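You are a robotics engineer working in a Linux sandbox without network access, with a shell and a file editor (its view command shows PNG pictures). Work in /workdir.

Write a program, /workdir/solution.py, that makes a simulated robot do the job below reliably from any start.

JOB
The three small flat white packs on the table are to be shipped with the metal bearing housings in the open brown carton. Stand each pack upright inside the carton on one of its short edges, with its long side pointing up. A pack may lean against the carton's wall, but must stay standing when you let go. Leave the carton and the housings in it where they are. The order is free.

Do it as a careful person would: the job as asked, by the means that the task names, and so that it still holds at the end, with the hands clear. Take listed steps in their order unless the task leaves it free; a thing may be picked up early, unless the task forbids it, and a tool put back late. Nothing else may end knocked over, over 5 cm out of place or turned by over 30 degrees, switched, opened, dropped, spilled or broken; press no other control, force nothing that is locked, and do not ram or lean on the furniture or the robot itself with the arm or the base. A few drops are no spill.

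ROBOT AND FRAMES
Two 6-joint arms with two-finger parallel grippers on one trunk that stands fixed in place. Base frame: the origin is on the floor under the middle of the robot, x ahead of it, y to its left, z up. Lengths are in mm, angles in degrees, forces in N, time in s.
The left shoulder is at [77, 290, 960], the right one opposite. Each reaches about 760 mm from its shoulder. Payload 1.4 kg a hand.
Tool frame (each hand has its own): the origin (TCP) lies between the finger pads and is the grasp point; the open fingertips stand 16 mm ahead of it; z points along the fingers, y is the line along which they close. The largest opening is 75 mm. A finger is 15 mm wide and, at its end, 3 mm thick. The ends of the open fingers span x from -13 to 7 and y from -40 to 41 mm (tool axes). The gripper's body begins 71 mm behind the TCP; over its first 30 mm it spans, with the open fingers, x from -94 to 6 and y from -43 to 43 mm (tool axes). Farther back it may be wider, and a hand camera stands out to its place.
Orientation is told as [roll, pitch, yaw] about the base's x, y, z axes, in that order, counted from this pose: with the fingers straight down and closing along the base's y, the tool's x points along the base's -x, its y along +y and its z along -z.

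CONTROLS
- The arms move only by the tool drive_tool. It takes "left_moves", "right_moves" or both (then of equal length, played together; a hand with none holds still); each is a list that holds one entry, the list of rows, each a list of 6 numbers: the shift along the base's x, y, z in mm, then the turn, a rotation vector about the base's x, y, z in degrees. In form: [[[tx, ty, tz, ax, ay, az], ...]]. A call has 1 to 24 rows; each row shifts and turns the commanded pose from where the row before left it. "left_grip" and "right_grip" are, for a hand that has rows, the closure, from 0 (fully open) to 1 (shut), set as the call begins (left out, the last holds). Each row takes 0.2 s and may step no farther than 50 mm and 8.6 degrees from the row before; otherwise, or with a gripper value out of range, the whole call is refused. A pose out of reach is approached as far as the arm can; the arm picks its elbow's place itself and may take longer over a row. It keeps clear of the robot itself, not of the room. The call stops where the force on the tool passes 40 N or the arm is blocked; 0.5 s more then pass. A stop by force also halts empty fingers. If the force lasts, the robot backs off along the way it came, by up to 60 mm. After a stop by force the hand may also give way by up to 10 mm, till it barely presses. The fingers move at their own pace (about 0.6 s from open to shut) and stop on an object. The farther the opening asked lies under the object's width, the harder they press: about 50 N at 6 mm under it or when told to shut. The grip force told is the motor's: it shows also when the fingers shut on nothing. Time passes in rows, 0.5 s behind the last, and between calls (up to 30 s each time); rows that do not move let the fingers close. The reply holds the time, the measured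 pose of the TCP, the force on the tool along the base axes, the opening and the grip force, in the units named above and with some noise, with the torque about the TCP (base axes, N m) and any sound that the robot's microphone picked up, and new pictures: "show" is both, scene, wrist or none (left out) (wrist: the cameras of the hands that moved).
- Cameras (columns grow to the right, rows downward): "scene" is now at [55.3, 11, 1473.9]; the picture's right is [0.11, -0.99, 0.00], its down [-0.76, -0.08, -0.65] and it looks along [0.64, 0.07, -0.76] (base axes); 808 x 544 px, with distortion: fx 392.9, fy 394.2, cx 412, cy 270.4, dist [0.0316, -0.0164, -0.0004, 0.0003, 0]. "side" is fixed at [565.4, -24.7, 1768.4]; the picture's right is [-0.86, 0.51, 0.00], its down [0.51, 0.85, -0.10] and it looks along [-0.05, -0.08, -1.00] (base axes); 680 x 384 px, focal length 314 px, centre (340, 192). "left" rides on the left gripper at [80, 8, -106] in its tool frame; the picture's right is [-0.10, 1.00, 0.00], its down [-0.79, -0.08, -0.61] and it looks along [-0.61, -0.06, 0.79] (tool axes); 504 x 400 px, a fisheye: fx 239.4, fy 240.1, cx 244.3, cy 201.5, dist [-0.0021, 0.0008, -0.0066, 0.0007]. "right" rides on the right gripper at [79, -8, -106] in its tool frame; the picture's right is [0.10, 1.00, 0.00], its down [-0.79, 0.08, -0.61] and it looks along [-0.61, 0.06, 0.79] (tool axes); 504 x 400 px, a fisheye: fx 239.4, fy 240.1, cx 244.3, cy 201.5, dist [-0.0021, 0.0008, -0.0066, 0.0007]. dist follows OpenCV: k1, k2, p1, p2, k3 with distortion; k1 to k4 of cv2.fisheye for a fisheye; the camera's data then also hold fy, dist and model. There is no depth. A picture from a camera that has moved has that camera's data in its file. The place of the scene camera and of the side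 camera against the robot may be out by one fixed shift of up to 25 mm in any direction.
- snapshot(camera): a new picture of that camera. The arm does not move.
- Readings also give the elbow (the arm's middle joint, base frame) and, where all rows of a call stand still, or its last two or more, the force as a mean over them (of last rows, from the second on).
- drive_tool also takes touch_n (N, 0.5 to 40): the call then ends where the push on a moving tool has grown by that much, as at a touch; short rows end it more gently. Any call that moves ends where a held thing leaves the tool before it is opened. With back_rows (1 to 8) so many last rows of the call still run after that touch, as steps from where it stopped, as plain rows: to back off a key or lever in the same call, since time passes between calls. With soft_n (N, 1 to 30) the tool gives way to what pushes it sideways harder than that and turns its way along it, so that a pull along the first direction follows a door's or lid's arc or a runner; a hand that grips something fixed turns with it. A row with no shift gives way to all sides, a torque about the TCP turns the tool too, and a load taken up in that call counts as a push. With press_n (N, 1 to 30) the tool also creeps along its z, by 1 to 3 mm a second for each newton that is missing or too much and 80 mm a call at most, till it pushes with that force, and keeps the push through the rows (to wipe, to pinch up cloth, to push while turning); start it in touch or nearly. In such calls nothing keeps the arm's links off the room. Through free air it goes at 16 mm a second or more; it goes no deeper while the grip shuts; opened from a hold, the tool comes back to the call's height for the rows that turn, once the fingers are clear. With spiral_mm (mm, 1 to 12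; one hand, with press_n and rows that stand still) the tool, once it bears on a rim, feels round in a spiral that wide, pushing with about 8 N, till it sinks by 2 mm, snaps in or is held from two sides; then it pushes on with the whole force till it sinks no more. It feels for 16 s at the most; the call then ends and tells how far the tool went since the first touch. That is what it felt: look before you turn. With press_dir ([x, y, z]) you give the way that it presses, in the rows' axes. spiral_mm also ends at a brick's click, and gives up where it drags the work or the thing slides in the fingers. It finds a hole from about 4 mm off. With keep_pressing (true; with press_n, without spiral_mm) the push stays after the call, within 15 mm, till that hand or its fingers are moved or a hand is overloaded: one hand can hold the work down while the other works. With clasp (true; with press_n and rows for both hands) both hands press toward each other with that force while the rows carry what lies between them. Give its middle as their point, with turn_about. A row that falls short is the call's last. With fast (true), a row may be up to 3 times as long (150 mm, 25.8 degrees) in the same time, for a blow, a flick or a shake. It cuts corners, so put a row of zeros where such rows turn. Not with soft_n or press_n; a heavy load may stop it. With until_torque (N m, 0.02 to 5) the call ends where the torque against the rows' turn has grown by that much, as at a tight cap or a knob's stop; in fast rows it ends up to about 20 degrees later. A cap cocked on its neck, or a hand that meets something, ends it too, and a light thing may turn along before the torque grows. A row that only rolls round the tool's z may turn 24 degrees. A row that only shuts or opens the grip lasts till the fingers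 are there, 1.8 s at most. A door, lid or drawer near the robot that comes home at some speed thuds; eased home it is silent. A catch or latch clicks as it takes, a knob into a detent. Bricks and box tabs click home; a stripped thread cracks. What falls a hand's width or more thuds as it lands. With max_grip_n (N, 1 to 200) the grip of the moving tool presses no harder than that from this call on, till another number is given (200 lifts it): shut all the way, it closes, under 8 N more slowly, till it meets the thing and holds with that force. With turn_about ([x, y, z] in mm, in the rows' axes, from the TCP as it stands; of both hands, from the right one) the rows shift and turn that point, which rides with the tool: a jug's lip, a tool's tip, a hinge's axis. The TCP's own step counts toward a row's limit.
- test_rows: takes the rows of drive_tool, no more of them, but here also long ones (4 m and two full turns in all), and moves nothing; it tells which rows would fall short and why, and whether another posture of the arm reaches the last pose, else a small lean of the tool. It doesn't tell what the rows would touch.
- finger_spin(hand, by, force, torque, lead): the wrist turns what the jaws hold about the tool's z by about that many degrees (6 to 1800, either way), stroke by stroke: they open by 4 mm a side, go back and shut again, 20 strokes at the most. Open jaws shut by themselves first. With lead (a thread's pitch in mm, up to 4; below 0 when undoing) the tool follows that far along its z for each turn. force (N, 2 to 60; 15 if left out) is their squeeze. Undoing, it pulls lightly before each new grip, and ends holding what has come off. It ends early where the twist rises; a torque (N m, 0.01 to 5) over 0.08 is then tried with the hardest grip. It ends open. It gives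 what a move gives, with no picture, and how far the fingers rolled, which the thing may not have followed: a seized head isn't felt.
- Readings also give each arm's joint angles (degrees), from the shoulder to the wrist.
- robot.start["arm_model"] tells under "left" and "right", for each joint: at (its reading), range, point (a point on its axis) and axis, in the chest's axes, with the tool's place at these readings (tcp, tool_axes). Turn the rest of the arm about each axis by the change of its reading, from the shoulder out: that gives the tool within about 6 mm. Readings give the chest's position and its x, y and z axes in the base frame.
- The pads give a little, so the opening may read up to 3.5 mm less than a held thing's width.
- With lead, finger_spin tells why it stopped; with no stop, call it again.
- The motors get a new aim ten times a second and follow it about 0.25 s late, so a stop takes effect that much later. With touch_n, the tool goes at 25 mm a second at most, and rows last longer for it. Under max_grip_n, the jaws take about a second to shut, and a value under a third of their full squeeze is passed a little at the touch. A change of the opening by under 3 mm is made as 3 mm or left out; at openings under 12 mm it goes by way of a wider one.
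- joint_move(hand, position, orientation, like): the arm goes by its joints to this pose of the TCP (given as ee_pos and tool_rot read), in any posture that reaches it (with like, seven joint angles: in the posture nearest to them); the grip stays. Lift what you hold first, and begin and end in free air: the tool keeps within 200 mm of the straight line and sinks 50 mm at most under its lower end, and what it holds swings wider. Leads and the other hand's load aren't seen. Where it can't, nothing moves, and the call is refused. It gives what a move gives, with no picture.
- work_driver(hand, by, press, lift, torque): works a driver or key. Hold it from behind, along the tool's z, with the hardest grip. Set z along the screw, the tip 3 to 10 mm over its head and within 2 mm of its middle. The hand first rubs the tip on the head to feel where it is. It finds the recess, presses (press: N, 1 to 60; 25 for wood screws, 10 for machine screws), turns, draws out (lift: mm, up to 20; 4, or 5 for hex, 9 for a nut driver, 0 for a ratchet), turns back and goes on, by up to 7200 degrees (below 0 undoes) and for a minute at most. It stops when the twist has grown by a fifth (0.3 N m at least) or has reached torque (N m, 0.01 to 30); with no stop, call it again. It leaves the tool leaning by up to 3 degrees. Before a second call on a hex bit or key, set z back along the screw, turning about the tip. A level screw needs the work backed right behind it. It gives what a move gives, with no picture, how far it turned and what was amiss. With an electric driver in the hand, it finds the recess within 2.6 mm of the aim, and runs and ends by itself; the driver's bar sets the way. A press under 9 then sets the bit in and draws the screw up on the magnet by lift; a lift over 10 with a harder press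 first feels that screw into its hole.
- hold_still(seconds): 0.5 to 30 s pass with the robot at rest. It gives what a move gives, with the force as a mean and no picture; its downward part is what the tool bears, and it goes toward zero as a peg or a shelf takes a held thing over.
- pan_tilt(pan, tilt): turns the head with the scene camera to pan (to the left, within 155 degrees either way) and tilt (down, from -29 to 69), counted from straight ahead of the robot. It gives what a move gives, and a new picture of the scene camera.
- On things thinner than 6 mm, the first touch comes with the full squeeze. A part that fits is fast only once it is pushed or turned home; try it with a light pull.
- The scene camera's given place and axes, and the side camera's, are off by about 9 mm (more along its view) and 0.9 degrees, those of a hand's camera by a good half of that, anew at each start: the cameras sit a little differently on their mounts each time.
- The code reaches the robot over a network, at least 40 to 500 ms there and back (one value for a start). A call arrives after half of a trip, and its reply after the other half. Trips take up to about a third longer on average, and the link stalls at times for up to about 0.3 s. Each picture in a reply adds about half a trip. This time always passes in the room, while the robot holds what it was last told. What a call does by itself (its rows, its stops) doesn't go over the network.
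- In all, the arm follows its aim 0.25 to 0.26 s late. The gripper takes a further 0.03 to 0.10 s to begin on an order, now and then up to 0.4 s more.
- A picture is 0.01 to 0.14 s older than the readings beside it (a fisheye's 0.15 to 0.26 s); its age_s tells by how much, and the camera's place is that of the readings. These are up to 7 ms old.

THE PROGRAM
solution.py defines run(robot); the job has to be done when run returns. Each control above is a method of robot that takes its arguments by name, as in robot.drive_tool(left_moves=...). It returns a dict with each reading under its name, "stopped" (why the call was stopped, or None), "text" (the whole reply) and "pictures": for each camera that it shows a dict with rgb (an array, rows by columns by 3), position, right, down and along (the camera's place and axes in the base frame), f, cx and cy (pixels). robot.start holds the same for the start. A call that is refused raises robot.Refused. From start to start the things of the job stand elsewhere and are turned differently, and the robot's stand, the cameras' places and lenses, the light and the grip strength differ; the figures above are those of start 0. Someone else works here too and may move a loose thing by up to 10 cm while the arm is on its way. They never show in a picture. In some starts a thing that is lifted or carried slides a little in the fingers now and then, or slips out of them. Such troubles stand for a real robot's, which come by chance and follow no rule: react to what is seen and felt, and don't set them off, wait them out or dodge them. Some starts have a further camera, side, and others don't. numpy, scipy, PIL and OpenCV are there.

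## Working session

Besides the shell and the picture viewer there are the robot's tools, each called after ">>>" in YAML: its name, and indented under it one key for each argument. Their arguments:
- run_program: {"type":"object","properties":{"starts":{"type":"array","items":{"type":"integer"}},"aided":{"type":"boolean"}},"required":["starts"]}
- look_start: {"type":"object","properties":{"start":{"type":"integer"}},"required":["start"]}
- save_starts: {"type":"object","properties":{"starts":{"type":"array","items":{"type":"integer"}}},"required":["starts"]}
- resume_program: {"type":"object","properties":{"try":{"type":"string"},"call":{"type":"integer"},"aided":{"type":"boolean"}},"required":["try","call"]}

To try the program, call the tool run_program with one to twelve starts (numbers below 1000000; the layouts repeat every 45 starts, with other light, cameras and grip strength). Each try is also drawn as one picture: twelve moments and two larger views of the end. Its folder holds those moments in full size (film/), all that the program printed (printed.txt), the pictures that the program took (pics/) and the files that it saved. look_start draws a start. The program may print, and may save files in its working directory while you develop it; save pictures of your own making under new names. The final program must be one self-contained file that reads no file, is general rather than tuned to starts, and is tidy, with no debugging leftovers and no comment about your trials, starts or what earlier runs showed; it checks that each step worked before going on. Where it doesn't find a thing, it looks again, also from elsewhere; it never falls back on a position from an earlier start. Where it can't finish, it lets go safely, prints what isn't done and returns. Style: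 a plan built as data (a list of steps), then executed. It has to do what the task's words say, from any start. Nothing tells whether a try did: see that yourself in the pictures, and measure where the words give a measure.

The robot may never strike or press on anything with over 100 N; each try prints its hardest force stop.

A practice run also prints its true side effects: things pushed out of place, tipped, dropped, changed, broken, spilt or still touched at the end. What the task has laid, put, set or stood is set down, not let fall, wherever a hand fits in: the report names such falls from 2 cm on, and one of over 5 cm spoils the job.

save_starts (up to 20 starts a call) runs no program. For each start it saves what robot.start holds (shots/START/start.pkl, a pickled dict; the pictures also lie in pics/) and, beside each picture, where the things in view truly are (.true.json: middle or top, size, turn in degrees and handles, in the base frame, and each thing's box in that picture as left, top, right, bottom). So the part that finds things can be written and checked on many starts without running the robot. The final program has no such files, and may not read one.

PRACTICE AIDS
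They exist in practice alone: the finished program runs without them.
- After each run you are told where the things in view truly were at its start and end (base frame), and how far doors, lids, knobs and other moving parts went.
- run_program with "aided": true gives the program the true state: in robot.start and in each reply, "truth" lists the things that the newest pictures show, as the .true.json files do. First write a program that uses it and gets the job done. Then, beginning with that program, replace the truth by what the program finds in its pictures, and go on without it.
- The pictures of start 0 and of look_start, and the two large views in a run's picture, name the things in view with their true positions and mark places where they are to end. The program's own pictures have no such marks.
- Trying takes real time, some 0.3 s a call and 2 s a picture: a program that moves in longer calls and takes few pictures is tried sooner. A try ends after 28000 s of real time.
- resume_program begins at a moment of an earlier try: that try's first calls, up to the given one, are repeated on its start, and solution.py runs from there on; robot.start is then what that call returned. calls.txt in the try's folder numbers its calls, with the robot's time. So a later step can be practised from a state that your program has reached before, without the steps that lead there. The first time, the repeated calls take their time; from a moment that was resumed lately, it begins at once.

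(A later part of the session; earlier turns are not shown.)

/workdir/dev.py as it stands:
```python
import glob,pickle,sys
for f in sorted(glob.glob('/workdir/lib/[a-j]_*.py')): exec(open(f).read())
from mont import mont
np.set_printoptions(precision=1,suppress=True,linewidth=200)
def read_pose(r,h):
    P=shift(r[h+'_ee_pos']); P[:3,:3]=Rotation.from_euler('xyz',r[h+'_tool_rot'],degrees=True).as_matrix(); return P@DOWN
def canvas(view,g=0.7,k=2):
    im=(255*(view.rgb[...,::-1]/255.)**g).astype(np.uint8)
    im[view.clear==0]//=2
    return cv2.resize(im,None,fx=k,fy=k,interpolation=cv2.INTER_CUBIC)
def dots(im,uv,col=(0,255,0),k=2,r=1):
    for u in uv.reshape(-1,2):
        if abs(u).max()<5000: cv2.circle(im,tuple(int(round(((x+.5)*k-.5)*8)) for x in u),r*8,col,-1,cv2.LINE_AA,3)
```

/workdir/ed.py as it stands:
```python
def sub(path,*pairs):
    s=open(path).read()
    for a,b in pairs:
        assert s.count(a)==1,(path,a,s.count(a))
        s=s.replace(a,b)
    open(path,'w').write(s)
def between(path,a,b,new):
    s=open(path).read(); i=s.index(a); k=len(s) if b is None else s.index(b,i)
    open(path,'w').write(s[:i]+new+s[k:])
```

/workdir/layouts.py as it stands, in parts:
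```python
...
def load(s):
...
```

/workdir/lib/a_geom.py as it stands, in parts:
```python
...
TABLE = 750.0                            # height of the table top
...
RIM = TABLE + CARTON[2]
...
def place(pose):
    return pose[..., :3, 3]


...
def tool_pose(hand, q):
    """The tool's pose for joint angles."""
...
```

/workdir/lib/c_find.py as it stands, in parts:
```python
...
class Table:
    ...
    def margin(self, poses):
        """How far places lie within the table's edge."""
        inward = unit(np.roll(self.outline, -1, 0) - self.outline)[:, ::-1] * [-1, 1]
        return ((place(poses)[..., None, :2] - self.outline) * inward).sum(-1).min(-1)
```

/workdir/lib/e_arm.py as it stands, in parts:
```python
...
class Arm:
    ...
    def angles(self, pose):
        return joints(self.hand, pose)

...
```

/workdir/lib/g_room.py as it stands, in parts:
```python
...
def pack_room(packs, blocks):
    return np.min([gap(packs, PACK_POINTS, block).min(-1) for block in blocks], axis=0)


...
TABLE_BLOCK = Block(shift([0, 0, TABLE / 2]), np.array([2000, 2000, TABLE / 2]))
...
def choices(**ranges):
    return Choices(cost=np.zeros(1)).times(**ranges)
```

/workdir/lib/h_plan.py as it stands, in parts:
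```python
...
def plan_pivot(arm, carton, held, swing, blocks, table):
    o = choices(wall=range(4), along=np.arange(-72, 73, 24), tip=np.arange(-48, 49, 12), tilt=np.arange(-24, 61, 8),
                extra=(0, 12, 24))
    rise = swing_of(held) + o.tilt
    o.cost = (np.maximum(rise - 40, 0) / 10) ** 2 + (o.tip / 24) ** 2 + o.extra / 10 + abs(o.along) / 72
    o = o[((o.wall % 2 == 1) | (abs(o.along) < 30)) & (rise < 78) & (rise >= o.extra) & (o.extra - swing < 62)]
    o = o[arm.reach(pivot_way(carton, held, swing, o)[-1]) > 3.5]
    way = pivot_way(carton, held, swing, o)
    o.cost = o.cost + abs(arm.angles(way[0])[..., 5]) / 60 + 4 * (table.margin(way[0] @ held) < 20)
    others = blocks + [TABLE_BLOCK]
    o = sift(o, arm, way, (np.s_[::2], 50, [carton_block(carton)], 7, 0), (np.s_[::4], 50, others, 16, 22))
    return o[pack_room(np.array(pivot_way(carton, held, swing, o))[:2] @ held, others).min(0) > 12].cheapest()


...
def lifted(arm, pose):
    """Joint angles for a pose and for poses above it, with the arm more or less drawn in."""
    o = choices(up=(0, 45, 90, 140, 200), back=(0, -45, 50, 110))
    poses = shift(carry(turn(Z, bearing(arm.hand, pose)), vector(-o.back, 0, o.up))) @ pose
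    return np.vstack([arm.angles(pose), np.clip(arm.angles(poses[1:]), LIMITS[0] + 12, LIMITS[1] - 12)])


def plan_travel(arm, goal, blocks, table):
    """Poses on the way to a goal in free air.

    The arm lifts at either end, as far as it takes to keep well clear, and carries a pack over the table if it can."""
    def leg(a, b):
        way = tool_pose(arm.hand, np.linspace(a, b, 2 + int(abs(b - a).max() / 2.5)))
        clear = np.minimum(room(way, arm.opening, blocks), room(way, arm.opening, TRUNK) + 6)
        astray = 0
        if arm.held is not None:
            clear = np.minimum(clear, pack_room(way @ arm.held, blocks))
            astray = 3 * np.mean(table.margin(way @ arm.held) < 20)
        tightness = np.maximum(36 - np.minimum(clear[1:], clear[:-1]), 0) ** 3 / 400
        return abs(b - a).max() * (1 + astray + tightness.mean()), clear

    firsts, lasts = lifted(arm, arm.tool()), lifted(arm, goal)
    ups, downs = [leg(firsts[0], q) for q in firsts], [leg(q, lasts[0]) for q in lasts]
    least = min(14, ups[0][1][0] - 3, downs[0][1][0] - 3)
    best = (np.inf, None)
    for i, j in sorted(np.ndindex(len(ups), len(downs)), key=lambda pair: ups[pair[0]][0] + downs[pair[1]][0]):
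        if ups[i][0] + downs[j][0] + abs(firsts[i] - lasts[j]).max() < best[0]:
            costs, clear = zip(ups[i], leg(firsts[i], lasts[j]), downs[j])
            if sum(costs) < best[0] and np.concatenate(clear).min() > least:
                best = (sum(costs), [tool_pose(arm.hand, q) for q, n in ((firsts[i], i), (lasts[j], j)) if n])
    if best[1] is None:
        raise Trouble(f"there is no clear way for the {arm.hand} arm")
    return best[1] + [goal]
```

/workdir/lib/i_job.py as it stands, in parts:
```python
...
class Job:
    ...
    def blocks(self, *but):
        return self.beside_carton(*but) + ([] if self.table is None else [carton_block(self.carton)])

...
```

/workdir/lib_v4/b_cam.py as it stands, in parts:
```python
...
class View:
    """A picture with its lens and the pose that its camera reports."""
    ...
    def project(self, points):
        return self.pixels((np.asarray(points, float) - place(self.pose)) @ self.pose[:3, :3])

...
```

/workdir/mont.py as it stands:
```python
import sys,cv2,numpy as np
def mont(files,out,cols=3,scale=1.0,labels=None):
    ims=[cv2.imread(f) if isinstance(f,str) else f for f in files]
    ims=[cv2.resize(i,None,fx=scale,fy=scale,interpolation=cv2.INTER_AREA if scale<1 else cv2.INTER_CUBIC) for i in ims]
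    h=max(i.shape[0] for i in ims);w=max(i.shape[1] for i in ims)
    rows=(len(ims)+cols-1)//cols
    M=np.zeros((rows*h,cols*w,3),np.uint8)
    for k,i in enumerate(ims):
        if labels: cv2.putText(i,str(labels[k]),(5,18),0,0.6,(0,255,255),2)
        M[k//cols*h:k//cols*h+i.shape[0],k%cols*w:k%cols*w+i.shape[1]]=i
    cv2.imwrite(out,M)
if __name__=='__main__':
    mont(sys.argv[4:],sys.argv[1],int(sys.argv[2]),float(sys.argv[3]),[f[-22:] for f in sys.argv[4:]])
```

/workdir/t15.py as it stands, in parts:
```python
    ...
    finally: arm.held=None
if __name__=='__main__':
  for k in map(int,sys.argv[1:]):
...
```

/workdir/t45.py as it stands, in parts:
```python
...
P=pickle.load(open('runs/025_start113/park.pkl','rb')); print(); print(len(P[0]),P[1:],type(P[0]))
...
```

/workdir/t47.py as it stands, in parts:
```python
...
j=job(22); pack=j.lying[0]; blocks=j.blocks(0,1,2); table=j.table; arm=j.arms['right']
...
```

```bash
cd /workdir; for s in 12 28 25; do echo == $s; grep -v "carton [01]\|tips\|survey\|housings\|orient" runs/030_start$s/log.txt | cut -c1-220 | head -12; done; echo == 34;  grep -B7 "Q trouble" runs/030_start34/log.txt | cut -c1-220
```

```text
== 12
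#28 t40.0 grip the pack with the left hand left 0
  [9] pack 1.00 [458.3 207.1  24.2] est(c) [ 62.2 164.7   8. ] true-est [ 3.6 -2.6  0. ] tilt 0
  [10] pack 0.00 [459.3 206.4  24.2] est(c) [ 62.7 164.1   8. ] true-est [-15.6  54.4   0. ] tilt 0
Q trouble the left hand does not see the pack where it was
done []
== 28
#24 t43.9 grip the pack with the left hand left 0
  [7] pack 1.00 [578.7 153.4 117.3] est(c) [-164.2  238.5    8. ] true-est [-3.5  0.5  0. ] tilt 0
  [8] pack 0.00 [578.7 153.4 117.3] est(c) [-164.2  238.5    8. ] true-est [ 16.6 -54.3   0. ] tilt 0
Q trouble the left hand does not see the pack where it was
done []
== 25
#24 t40.7 grip the pack with the left hand left 0
  [7] pack 1.00 [402.9 236.7  45.2] est(c) [-45.6 261.2   8. ] true-est [ 3.6 -1.8  0. ] tilt 0
  [8] pack 1.00 [403.1 236.7  45.3] est(c) [-45.1 260.7   8. ] true-est [ 3.1 -1.3  0. ] tilt 0
  [9] pack 1.00 [403.5 237.   45.5] est(c) [-44.7 261.2   8. ] true-est [ 2.7 -1.8  0. ] tilt 0
#38 t72.9 turn the pack upright left -9
   plan_pivot cost=1.6 wall=0.0 along=24.0 tip=0.0 tilt=0.0 extra=0.0
    TEXT 39 stopped in row 5 (left hand): the held thing left the tool; the commanded pose is now the measured one [425.9, 201.7, 925.7] [-2.1, -42.8, 48.3] [0.5, 0.8, 0.2]
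Q trouble the pack slipped out of the fingers
done []
== 34
  [24] pack 1.00 [561.5 280.5  44.5] est(c) [-84.2 289.5   8. ] true-est [0.7 1.  0. ] tilt 0
  tips True [ 0.9 -4.1  5.8  0.3  0.3  0.4]
  [25] pack 1.00 [561.2 280.   44.7] est(c) [-84.1 289.4   8. ] true-est [0.6 1.  0. ] tilt 0
  [26] pack 1.00 [561.6 278.6  44.7] est(c) [-83.  288.6   8. ] true-est [-0.5  1.9  0. ] tilt 0
#127 t246.6 turn the pack upright left -9
   plan_pivot cost=0.1 wall=0.0 along=0.0 tip=0.0 tilt=-8.0 extra=0.0
    TEXT 128 stopped in row 12 (left hand): the held thing left the tool; the commanded pose is now the measured one [445.7, 153.0, 921.8] [5.6, -22.5, 3.8] [-4.8, 2.7, -1.1]
Q trouble the pack slipped out of the fingers
```

```bash
cd /workdir; cat > t51.py <<'EOF'
from dev import *
ims=[];lab=[]
for s,d in ((24,2),(34,0),(37,0),(37,2),(42,0)):
    V=pickle.load(open(f'runs/030_start{s}/drops.pkl','rb'))[d]
    for e in V:
        v=View(e['pic']); v.pose=e['cam']; C=e['carton']
        ps=[t for t in e['truth'] if t['name']=='blister pack' and (t['tilt']!=0)]
        p=min(ps,key=lambda t:np.linalg.norm(np.array(t['centre'])-place(C)))['centre'] if ps else place(C)
        u=v.project(np.array([p]))[0]; im=canvas(v,0.8,1); r=80 if 'hand' in e else 50
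        im=cv2.getRectSubPix(im,(2*r,2*r),tuple(map(float,u))); ims.append(cv2.resize(im,(300,300),interpolation=cv2.INTER_CUBIC)); lab.append(f'{s}.{d}')
ims=[ims[4*i+j] for j in range(4) for i in range(5)]; lab=[lab[4*i+j] for j in range(4) for i in range(5)]
mont(ims,'v/a.png',5,1,lab)
EOF
python t51.py
```

```text
(no output)
```

View /workdir/v/a.png

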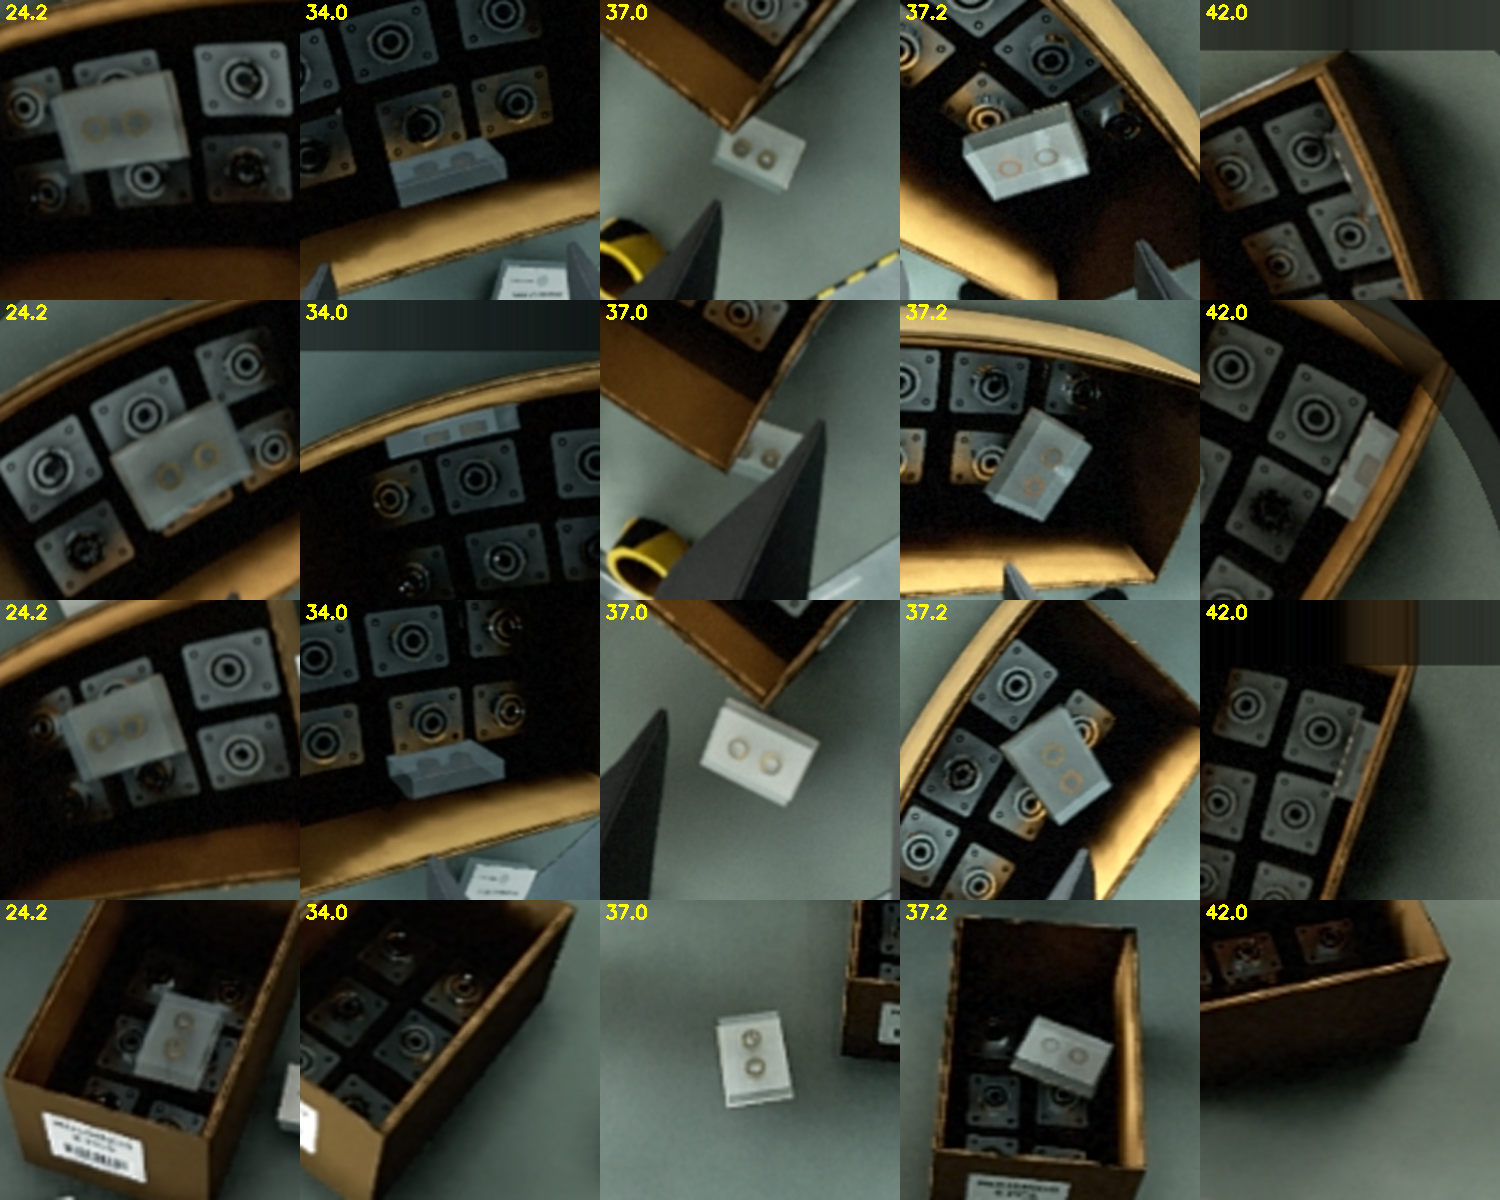

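```bash
cd /workdir; cat > /tmp/e9.py <<'EOF'
from ed import *
sub('lib/h_plan.py',("o = choices(up=(0, 45, 90, 140, 200), back=(0, -45, 50, 110))","o = choices(up=(0, 22, 50, 90, 140, 200), back=(0, -45, 50, 110))"),
("""        astray = 0
        if arm.held is not None:
            clear = np.minimum(clear, pack_room(way @ arm.held, blocks))
            astray = 3 * np.mean(table.margin(way @ arm.held) < 20)
""","""        astray = 0
        if arm.held is not None:
            packs = way @ arm.held
            clear = np.minimum(clear, 1.5 * pack_room(packs, blocks))
            astray = np.mean(3 * (table.margin(packs) < 40) + np.maximum(packs[:, 2, 3] - RIM - 60, 0) / 40)
"""),
("and carries a pack over the table if it can.","and carries a pack low over the table if it can."),
("4 * (table.margin(way[0] @ held) < 20)","np.clip(80 - table.margin(way[0] @ held), 0, 80) / 16"))
EOF
python /tmp/e9.py; cat > t52.py <<'EOF'
from t15 import *
import t15
H=[]
def go(j,arm,a,b,held):
    arm.held=held; arm.opening=75 if held is None else 50; arm.read=a
    try:
        w=plan_travel(arm,b,j.blocks()+[TABLE_BLOCK],j.table)
        if held is None: return ''
        q=[arm.angles(p) for p in [a]+w]; P=np.concatenate([tool_pose(arm.hand,np.linspace(x,y,15))@held for x,y in zip(q,q[1:])])
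        return f'<z{P[:,2,3].max()-TABLE:.0f} m{j.table.margin(P).min():.0f} c{pack_room(P,j.blocks()).min():.0f}>'
    except Trouble: return '!!!'
    finally: arm.held=None
src=open('t15.py').read(); exec(src[src.index("if __name__"):])
EOF
OMP_NUM_THREADS=1 python t52.py 9 24 37 42 11 28
```

```text
9 14s  Gr44 <z200 m44 c28>P2 <z186 m91 c11>L3 | Gl44 <z203 m158 c24>P1 <z181 m152 c12>L1 | Gl48 <z113 m158 c28>P1 <z188 m150 c13>L1 | 2s
24 14s  Gr44 <z133 m35 c28>P1 <z189 m116 c13>L1 | Gl44 <z178 m53 c21>P3 <z193 m80 c14>L1 | Gl36 <z193 m53 c19>P3 <z191 m80 c10>L1 | 1s
37 13s  Gr44 <z200 m51 c21>P1 <z192 m152 c11>L2 | Gl44 <z200 m108 c28>P1 <z190 m152 c12>L2 | Gl44 <z200 m79 c25>P1 <z181 m152 c12>L1 | 2s
42 8s  Gr44 <z199 m41 c28>P3 <z186 m85 c10>L4 | Gl44 <z133 m79 c28>P1 <z190 m80 c12>L2 | Gl44 <z111 m79 c28>P1 <z185 m88 c12>L1 | 1s
11 9s  Gl44 <z106 m141 c28>P3 <z189 m75 c12>L6r7 | Dr80 Gr44 <z247 m35 c20>P4 <z187 m63 c14>L2 | Dl260 Gl44 <z106 m126 c28>P3 <z188 m126 c13>L5r7 | 2s
28 16s  Gr44 <z253 m30 c19>P3 <z182 m63 c14>L0 | Gl44 <z200 m71 c24>P1 <z182 m60 c14>L0 | Gl44 <z178 m81 c28>P1 <z189 m73 c14>L2 | 2s
```

```bash
cd /workdir && ls && wc -l lib/* && cat mk.sh && cat exp/k2.py
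```

```text
dev.py
ed.py
exp
feas.py
g1.py
g2.py
g3.py
gam.py
kin0.py
layouts.py
lg.sh
lib
lib_v1
lib_v2
lib_v3
lib_v4
mk.sh
mont.py
pics
runs
shots
showlog.py
sl.py
solution.py
src
start0
summ.py
summ.txt
summ2.py
t1.py
t10.py
t11.py
t12.py
t13.py
t14.py
t15.py
t16.py
t17.py
t18.py
t19.py
t2.py
t20.py
t21.py
t22.py
t23.py
t24.py
t25.py
t26.py
t27.py
t28.py
t29.py
t3.py
t30.py
t31.py
t32.py
t33.py
t34.py
t35.py
t36.py
t37.py
t38.py
t39.py
t4.py
t40.py
t41.py
t42.py
t43.py
t44.py
t45.py
t46.py
t47.py
t48.py
t49.py
t4b.py
t5.py
t50.py
t51.py
t52.py
t6.py
t7.py
t8.py
t9.py
t_card.py
t_ik.py
v
  142 lib/a_geom.py
  158 lib/b_cam.py
  194 lib/c_find.py
   54 lib/d_belief.py
  179 lib/e_arm.py
  150 lib/f_see.py
   90 lib/g_room.py
  310 lib/h_plan.py
  405 lib/i_job.py
  117 lib/j_run.py
 1799 total
#!/bin/bash
cd /workdir; if [ "$1" = final ]; then cat lib/[a-j]_*.py > solution.py; else cat lib/[a-j]_*.py exp/k2.py > solution.py; fi; python -c "import ast;ast.parse(open('solution.py').read())"; wc -l solution.py


import pickle,sys,traceback,builtins
np.set_printoptions(precision=1,suppress=True,linewidth=200)
LOG=[]; OUT=[]; JOB=[]
def print(*a,**k):
    if a[0]=='trouble:' and not isinstance(a[1],Trouble): OUT.append(traceback.format_exc()); a=('trouble: EXC',a[1])
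    OUT.append(' '.join(str(x) for x in a))
class Spy:
    def __init__(s,robot): s.r=robot; s.start=robot.start; s.shot=None; s.t=0; s.n=0; s.truth={}
    def __getattr__(s,n):
        f=getattr(s.r,n)
        if n=='Refused': return f
        def g(**k):
            r=f(**k); s.n+=1; s.t=r.get('time_s',s.t)
            if r.get('pictures'):
                s.shot=r
                for t in r.get('truth') or []:
                    if t['name']=='open carton': s.truth['c']=t
            if n in ('drive_tool','joint_move'):
                odd=[l for l in r['text'].split('\n') if not l.startswith(('left_','right_','time_s','chest','head pan')) and 'allow a turn' not in l and l.strip()]
                odd=[l for l in odd if 'so far' not in l]
                if odd:
                    h='left' if 'left_moves' in k or k.get('hand')=='left' else 'right'; print('    TEXT',s.n,' | '.join(odd)[:120],r[h+'_ee_pos'],r[h+'_tool_rot'],r[h+'_contact_force'])
            return r
        return g
def true_carton(robot):
    c=robot.truth['c']; Ct=on_table(*c['centre'][:2],c['yaw'])
    return Ct@turn(Z,180) if abs((heading(JOB[0].carton)-c['yaw']+180)%360-180)>90 else Ct
def truth_text(robot,pose):
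    ps=[t for t in (robot.shot.get('truth') or []) if t['name']=='blister pack']
    e=place(inv(JOB[0].carton)@pose); s=f" est(c) {e}"
    if not ps or 'c' not in robot.truth: return s
    p=min(ps,key=lambda t:np.linalg.norm(np.array(t['centre'])-place(pose))); t=place(inv(true_carton(robot))@shift(p['centre']))
    return s+f" true-est {t-e} tilt {p['tilt']}"
def wrap(name,after):
    f=globals()[name]
    def g(*a,**k):
        r=f(*a,**k); after(r,*a); return r
    globals()[name]=g
def entry(eye,tag):
    j=JOB[0]; B=j.belief
    e=dict(tag=tag,pic=eye.robot.shot['pictures'][getattr(eye,'hand','scene')],truth=eye.robot.shot.get('truth'),cam=eye.camera(),carton=j.carton if 'carton' in B.slots else None,standing=[inv(j.carton)@p for p in j.standing_poses()],step=STEP[0])
    if hasattr(eye,'hand'): e.update(tool=eye.tool(),opening=eye.opening,mount=eye.mount(),held=eye.held,hand=eye.hand)
    if LOG and LOG[-1]['pic'] is e['pic']: e['tag']=LOG[-1]['tag']+' '+tag if tag not in LOG[-1]['tag'] else LOG[-1]['tag']; LOG[-1]={**LOG[-1],**e}
    else: LOG.append(e)
    return LOG[-1]
def a_carton(r,eye,view,*a):
    entry(eye,'c'); s=f"  [{len(LOG)-1}] carton {r:.2f} {a or ''} {eye.belief.of('carton')}"
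    if getattr(eye,'held',None) is not None: s+=f" swing {swing_of(eye.held):.1f} pinch {place(inv(eye.held)@PAD)}"+truth_text(eye.robot,eye.tool()@eye.held)
    print(s)
def a_pack(r,arm,view,*a):
    e=entry(arm,'p'); e['pack']=pack_pose(arm.belief); print(f"  [{len(LOG)-1}] pack {r:.2f} {arm.belief.of('pack')}"+truth_text(arm.robot,e['pack']))
HELD=[]
def a_held(r,arm,view,*a):
    entry(arm,'h'); HELD.append(f"{SC[0]:.2f}")
SC=[0]
wrap('search',lambda r,*a:SC.__setitem__(0,r[1]))
wrap('see_standing',lambda r,view,carton,slot:print(f"  standing {SC[0]:.2f}",np.array(r or 0),truth_text(JOB[0].head.robot,standing_pose(carton,slot))))
wrap('see_carton',a_carton); wrap('see_pack',a_pack); wrap('see_held',a_held)
_sh=Job.sight_held
def sight_held(s,arm):
    b=swing_of(arm.held); HELD.clear(); r=_sh(s,arm); OUT[-1]+=f" (was {b:.0f}; {' '.join(HELD)})"; return r
Job.sight_held=sight_held
wrap('see_fingertips',lambda r,arm:print('  tips',r,arm.belief.of(arm.errors[3])))
wrap('find_housings',lambda r,*a:print('  housings',[tuple(int(v) for v in x) for x in r]))
def short(r): return r and ' '.join(f"{k}={round(float(v),1) if isinstance(v,(int,float,np.number)) else '('+short(v)+')' if isinstance(v,types.SimpleNamespace) else place(v) if np.ndim(v)==2 else getattr(v,'hand',v)}" for k,v in vars(r).items() if k!='grip')
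for nm in ('plan_pivot','plan_handover','plan_drag','plan_push'): wrap(nm,lambda r,*a,nm=nm:STEP[0]!='plan' and print('  ',nm,short(r)))
_settle=Arm.settle
def settle(s,pose,*a,**k):
    n=s.robot.n; r=_settle(s,pose,*a,**k); fn=sys._getframe(1).f_code.co_name
    if fn in ('lower','push_upright') or r>6: print(f"    {fn} #{s.robot.n} n{s.robot.n-n} off {step_between(pose,s.tool())[:3]} F {s.force} w {s.opening}")
    return r
Arm.settle=settle
STEP=['']
def execute(plan):
    for step in plan:
        STEP[0]=step.action.__name__
        if STEP[0] not in ('confirm_slot','park','search_table'): print(f"#{JOB[0].head.robot.n} t{JOB[0].head.robot.t}",step.what,*[short(a) if hasattr(a,'cost') else getattr(a,'hand',a) for a in step.arguments])
        step.action(*step.arguments)
    STEP[0]='plan'
_init=Job.__init__
def init(s,robot): JOB.append(s); _init(s,robot)
Job.__init__=init
_run=run
def run(robot):
    spy=Spy(robot)
    try: _run(spy)
    except Exception: print(traceback.format_exc()); print('trouble: CRASH')
    finally:
        if 'truth' in robot.start:
            spy.pan_tilt(pan=0,tilt=52); seen={}
            for l in LOG[-8:]+[dict(truth=spy.shot.get('truth'))]:
                for t in l['truth'] or []:
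                    if t['name']=='blister pack' and l.get('held') is None: seen[tuple(t['centre'])]=t
            print('done',[f"{place(inv(true_carton(spy))@shift(c)).round()} {t['tilt']}" for c,t in seen.items() if abs(place(inv(true_carton(spy))@shift(c))[1])<72 and abs(place(inv(true_carton(spy))@shift(c))[0])<112])
        pickle.dump(LOG[:55],open('log.pkl','wb')); open('log.txt','w').write('\n'.join(OUT)+'\n')
        builtins.print('\n'.join(l[:130] for l in OUT if l.lower().startswith(('trouble','not done','done'))))
```

```bash
cd /workdir && cat lib/a_* lib/b_*
```

```text
import collections
import contextlib
import functools
import itertools
import math
import types

import cv2
import numpy as np
from scipy.spatial.transform import Rotation

# ----------------------------------------------------------------------------- the things (mm)

TABLE = 750.0                            # height of the table top
PACK = np.array([70.0, 50.0, 16.0])      # a white card on top of a clear blister
CARTON = np.array([224.0, 144.0, 112.0])
RIM = TABLE + CARTON[2]
FLOOR = TABLE + 3.0                      # the carton's floor
WALL = 3.0
HOUSINGS, HOUSING = 6, np.array([50.0, 40.0, 20.0])
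PRESS_BACK, PRESS_UP = 475.0, 130.0      # the press overhangs the table so far from its front edge, and so high
PLATE = 11.0                             # height of a housing's base plate over the table

# ----------------------------------------------------------------------------- poses (4 x 4)

X, Y, Z = np.eye(3)


def unit(v):
    return v / np.maximum(np.linalg.norm(v, axis=-1, keepdims=True), 1e-9)


def shift(v):
    v = np.asarray(v, float)
    pose = np.tile(np.eye(4), v.shape[:-1] + (1, 1))
    pose[..., :3, 3] = v
    return pose


def turn(axis, degrees=1.0):
    v = np.radians(np.asarray(degrees, float))[..., None] * np.asarray(axis, float)
    angle = np.linalg.norm(v, axis=-1)[..., None, None]
    cross = np.zeros(v.shape[:-1] + (4, 4))
    cross[..., [2, 0, 1], [1, 2, 0]], cross[..., [1, 2, 0], [2, 0, 1]] = v, -v
    return np.eye(4) + np.sinc(angle / np.pi) * cross + np.sinc(angle / 2 / np.pi) ** 2 / 2 * cross @ cross


def vector(x, y, z):
    return np.stack(np.broadcast_arrays(x, y, z), -1)


def place(pose):
    return pose[..., :3, 3]


def distance(a, b):
    return np.linalg.norm(place(a) - place(b), axis=-1)


def heading(pose):
    return math.degrees(math.atan2(pose[1, 0], pose[0, 0]))


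def carry(pose, points):
    return np.asarray(points, float) @ np.swapaxes(pose[..., :3, :3], -1, -2) + pose[..., None, :3, 3]


def step_between(a, b):
    """Shift and rotation vector, in the base's axes, that lead from pose a to pose b."""
    return np.r_[place(b) - place(a), np.degrees(Rotation.from_matrix(b[:3, :3] @ a[:3, :3].T).as_rotvec())]


def stepped(pose, step):
    out = turn(step[3:]) @ pose
    out[:3, 3] = place(pose) + step[:3]
    return out


def with_slope(function, x, among=None):
    """A function's value at x and its derivatives there."""
    value = function(x)
    slope = np.zeros((len(value), len(x)))
    for i in range(len(x)) if among is None else among:
        slope[:, i] = (function(x + 0.02 * (np.arange(len(x)) == i)) - value) / 0.02
    return value, slope


def on_table(x, y, yaw, height=0.0):
    return shift(vector(x, y, TABLE + height)) @ turn(Z, yaw)


inv = np.linalg.inv
DOWN = turn(Y, 180)

# ----------------------------------------------------------------------------- the arms' reach

SIDE = {"left": 1.0, "right": -1.0}
OTHER = {"left": "right", "right": "left"}
UPPER_ARM, FOREARM, FOREARM_BEND = 264.0, math.hypot(245.0, 60.0), math.degrees(math.atan2(60.0, 245.0))
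LIMITS = np.array([[-148, -88, 29, -88, 2, -118], [173, 118, 175, 88, 178, 118]])


def shoulder(hand):
    return np.array([60.0, 300.0 * SIDE[hand], 960.0])


def joints(hand, pose):
    """The six joint angles for tool poses; for a pose that is too far, those of the stretched arm."""
    x, z = pose[..., :3, 0], pose[..., :3, 2]
    wrist = place(pose) - 166.3 * z - 44.0 * x - shoulder(hand)
    swing = np.arctan2(wrist[..., 1], wrist[..., 0])
    c, s = np.cos(swing), np.sin(swing)
    lean = np.arcsin(np.clip(z[..., 1] * c - z[..., 0] * s, -1, 1))
    pitch = np.arctan2(z[..., 0] * c + z[..., 1] * s, -z[..., 2])
    x_out, x_side = x[..., 0] * c + x[..., 1] * s, x[..., 1] * c - x[..., 0] * s
    roll = np.arctan2((x_out * np.sin(pitch) - x[..., 2] * np.cos(pitch)) * np.sin(lean) - x_side * np.cos(lean),
                      -x_out * np.cos(pitch) - x[..., 2] * np.sin(pitch))
    out = np.hypot(wrist[..., 0], wrist[..., 1]) - 20.0 - 74.0 * np.sin(pitch)
    up = wrist[..., 2] + 74.0 * np.cos(pitch)
    span = np.hypot(out, up)
    bend = np.arccos(np.clip((span ** 2 - UPPER_ARM ** 2 - FOREARM ** 2) / (2 * UPPER_ARM * FOREARM), -1, 1))
    q2 = np.degrees(np.arctan2(out, up) - np.arctan2(FOREARM * np.sin(bend), UPPER_ARM + FOREARM * np.cos(bend)))
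    q3 = np.degrees(bend) + FOREARM_BEND
    swing, lean, pitch, roll = np.degrees([swing, lean, pitch, roll])
    side = SIDE[hand]
    return np.stack([-side * swing, q2, q3, 180.0 - pitch - q2 - q3, 90 + side * lean, side * roll], -1)


def bearing(hand, pose):
    """The direction in which a place lies from the shoulder."""
    way = place(pose) - shoulder(hand)
    return np.degrees(np.arctan2(way[..., 1], way[..., 0]))


def tool_pose(hand, q):
    """The tool's pose for joint angles."""
    q1, q2, q3, q4, q5, q6 = np.moveaxis(np.asarray(q, float), -1, 0)
    side = SIDE[hand]
    return (shift(shoulder(hand)) @ turn(Z, -side * q1) @ shift(20 * X) @ turn(Y, q2) @ shift(UPPER_ARM * Z)
            @ turn(Y, q3) @ shift([-60, 0, 245]) @ turn(Y, q4) @ shift(74 * Z) @ turn(X, side * (90 - q5))
            @ turn(Z, -side * q6) @ shift([44, 0, 166.3]))


# ----------------------------------------------------------------------------- pictures

EDGE_NOISE = 1.5                         # pixels; neighbouring dots of an edge err together


class View:
    """A picture with its lens and the pose that its camera reports."""

    def __init__(self, picture):
        self.rgb = picture["rgb"].astype(np.float32)
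        u, _, vt = np.linalg.svd(np.column_stack([picture["right"], picture["down"], picture["along"]]))
        self.pose = shift(picture["position"])
        self.pose[:3, :3] = u @ vt
        self.focal = np.array([picture["f"], picture.get("fy", picture["f"])], float)
        self.centre = np.array([picture["cx"], picture["cy"]], float)
        self.dist = np.array(picture.get("dist", np.zeros(5)), float)
        self.fisheye = picture.get("model") == "fisheye"
        self.clear = np.ones(self.rgb.shape[:2], np.uint8)
        if self.fisheye:
            rows, columns = np.indices(self.clear.shape)
            self.clear[np.hypot(columns - self.centre[0], rows - self.centre[1]) > 1.03 * self.focal[0]] = 0
        self.clear[:2], self.clear[-2:], self.clear[:, :2], self.clear[:, -2:] = 0, 0, 0, 0
        soft = cv2.GaussianBlur(self.rgb, (0, 0), 0.7)
        self.white = soft.min(2)
        brown = 25 * (np.log(soft[..., 0] + 8) - 1.3 * np.log(soft[..., 2] + 8))
        self.brown = np.minimum(brown, np.percentile(brown[self.clear > 0], 25) + (18 if self.fisheye else 40),
                                dtype=np.float32)
        self.card_layers = (self.white ** 3 / 255 ** 2, self.white)
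        self.carton_layers = (self.brown, 0.25 * soft[..., 0] - soft[..., 2])

    def pixels(self, points):
        """Where points given in the camera's own frame show in the picture."""
        k, flat, depth = self.dist, points[..., :2], points[..., 2:]
        if self.fisheye:
            r = np.linalg.norm(flat, axis=-1, keepdims=True) + 1e-9
            t = np.arctan2(r, depth)
            return flat / r * t * np.polyval([k[3], k[2], k[1], k[0], 1], t * t) * self.focal + self.centre
        x, y = np.moveaxis(np.clip(flat / np.maximum(depth, 1.0), -2, 2), -1, 0)
        r2 = x * x + y * y
        gain = np.polyval([k[4], k[1], k[0], 1], r2)
        return np.stack([x * gain + 2 * k[2] * x * y + k[3] * (r2 + 2 * x * x),
                         y * gain + 2 * k[3] * x * y + k[2] * (r2 + 2 * y * y)], -1) * self.focal + self.centre

    def project(self, points):
        return self.pixels((np.asarray(points, float) - place(self.pose)) @ self.pose[:3, :3])

    def rays(self, pixels):
        """Unit directions, in the base's axes, in which pixels look."""
        want = (np.asarray(pixels, float) - self.centre) / self.focal
        m = want.copy()
        for _ in range(6):
            r = np.linalg.norm(m, axis=-1, keepdims=True) + 1e-9
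            v = np.concatenate([m * np.sin(r) / r, np.cos(r)] if self.fisheye else [m, np.ones_like(r)], -1)
            m += want - (self.pixels(100 * v) - self.centre) / self.focal
        return unit(v) @ self.pose[:3, :3].T

    def on_level(self, pixels, height):
        v = self.rays(pixels)
        return place(self.pose) + v * ((height - self.pose[2, 3]) / np.minimum(v[..., 2:], -1e-3))

    def hide(self, points, margin=4):
        """Takes what a convex body covers out of the usable part of the picture."""
        ahead = points[unit(points - place(self.pose)) @ self.pose[:3, 2] > 0.3]
        if len(ahead):
            hull = cv2.convexHull(np.round(self.project(ahead)).astype(np.int32))
            cv2.fillConvexPoly(self.clear, hull, 0)
            cv2.polylines(self.clear, [hull], True, 0, 2 * margin + 1)


def sample(image, pixels, how=cv2.INTER_LINEAR):
    flat = np.asarray(pixels, np.float32).reshape(-1, 2)
    padded = np.resize(flat, (len(flat) // 1000 + 1, 1000, 2))
    values = cv2.remap(image, padded[..., 0], padded[..., 1], how, borderMode=cv2.BORDER_CONSTANT)
    return values.ravel()[:len(flat)].reshape(np.shape(pixels)[:-1])


def dotted(lines, spacing, inset=2.0):
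    """Points along lines, each with the line's direction and the way out of the body that it bounds."""
    dots = []
    for a, b, outward in lines:
        length = np.linalg.norm(b - a)
        dots += [(a + (b - a) * s / length, (b - a) / length, outward)
                 for s in np.linspace(inset, length - inset, max(2, int(length / spacing)))]
    return np.moveaxis(np.array(dots), 1, 0)


def card_edges(spacing=3.0):
    half, top = PACK / 2, PACK[2] / 2 * Z
    return dotted([(top + s * half * a - half * b, top + s * half * a + half * b, s * a)
                   for a, b in ((X, Y), (Y, X)) for s in (1, -1)], spacing)


def box_outline(half, eye, spacing):
    """The edges that bound a box about the origin as it is seen from the eye."""
    lines = []
    for (a, b, c), s, t in itertools.product(((X, Y, Z), (Y, Z, X), (Z, X, Y)), (1, -1), (1, -1)):
        sees_a, sees_b = s * eye @ a > half @ a, t * eye @ b > half @ b
        if sees_a != sees_b:
            middle = half * (s * a + t * b)
            lines.append((middle - half * c, middle + half * c, t * b if sees_a else s * a))
    return dotted(lines, spacing)


def edge_pixels(view, poses, edges):
    """For poses in the camera's frame: where a body's edge dots show, and the ways along and out of the edges."""
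    points, along, outward = edges
    at = view.pixels(carry(poses, points))
    tangent = unit(view.pixels(carry(poses, points + along)) - at)
    normal = tangent[..., ::-1] * [1, -1]
    return at, tangent, normal * np.sign(((view.pixels(carry(poses, points + outward)) - at) * normal).sum(-1))[..., None]


def edge_contrast(view, poses, edges, width=1.5):
    """How clearly, from -1 to 1, a light body at each of the poses stands out along its edges."""
    at, _, normal = edge_pixels(view, inv(view.pose) @ poses, edges)
    light = np.log(view.white + 10)
    fall = sample(light, at - width * normal) - sample(light, at + width * normal)
    return (np.tanh(4 * fall) * sample(view.clear, at, cv2.INTER_NEAREST)).mean(-1)


Fit = collections.namedtuple("Fit", "pose miss share")


def fit_edges(view, layers, edges, guess, doubt, reaches):
    """Moves a body's pose, in the camera's frame, till its edges lie where the picture falls off outward.

    The first of `layers` picks the edge and the second places it. `doubt` is the covariance of the
    step from `guess` to the true pose. The result holds the pose, a function that weighs any pose
    against the edges found, and the share of the outline that fits."""
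    points = edges[0]
    dots, firmness, step = np.arange(len(points)), inv(doubt), np.zeros(6)
    for far in reaches:
        at, tangent, normal = edge_pixels(view, stepped(guess, step), edges)
        offsets = np.arange(-far - 1, far + 1.01, 0.5)
        line = at[:, None] + offsets[:, None] * normal[:, None]
        profiles = [sum(sample(layer, line + k * tangent[:, None]) for k in (-1, 0, 1)) / 3 for layer in layers]
        merit, fall = [profile[:, :-2] - profile[:, 2:] for profile in profiles]
        usable = sample(view.clear, line, cv2.INTER_NEAREST) > 0
        i = (merit * usable[:, :-2] * usable[:, 2:])[:, 1:-1].argmax(1) + 1
        for way in (1, 1, 1, -1, -1):
            i = np.clip(i + way * (fall[dots, i + way] > fall[dots, i]), 1, fall.shape[1] - 2)
        before, peak, after = fall[dots, i - 1], fall[dots, i], fall[dots, i + 1]
        found = offsets[i + 1] + np.clip((before - after) / np.minimum(before - 2 * peak + after, -1e-3), -2, 2) / 4
        visible = usable[:, len(offsets) // 2]
        good = visible & usable[dots, i] & usable[dots, i + 2] & (peak > 2.0)

        def miss(pose):
            return ((view.pixels(carry(pose, points)) - at) * normal).sum(1) - found

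        for _ in range(4):
            r, slope = with_slope(lambda s: miss(stepped(guess, s)), step)
            weight = good / (1 + (r / max(0.6, far / 5)) ** 2) / EDGE_NOISE ** 2
            step = step - np.linalg.solve(slope.T * weight @ slope + firmness, slope.T * weight @ r + firmness @ step)
    pose = stepped(guess, step)
    fits = good & (abs(miss(pose)) < 1.3)
    return Fit(pose, lambda pose: miss(pose) * fits / EDGE_NOISE, fits.sum() / max(visible.sum(), 0.3 * len(dots)))
```

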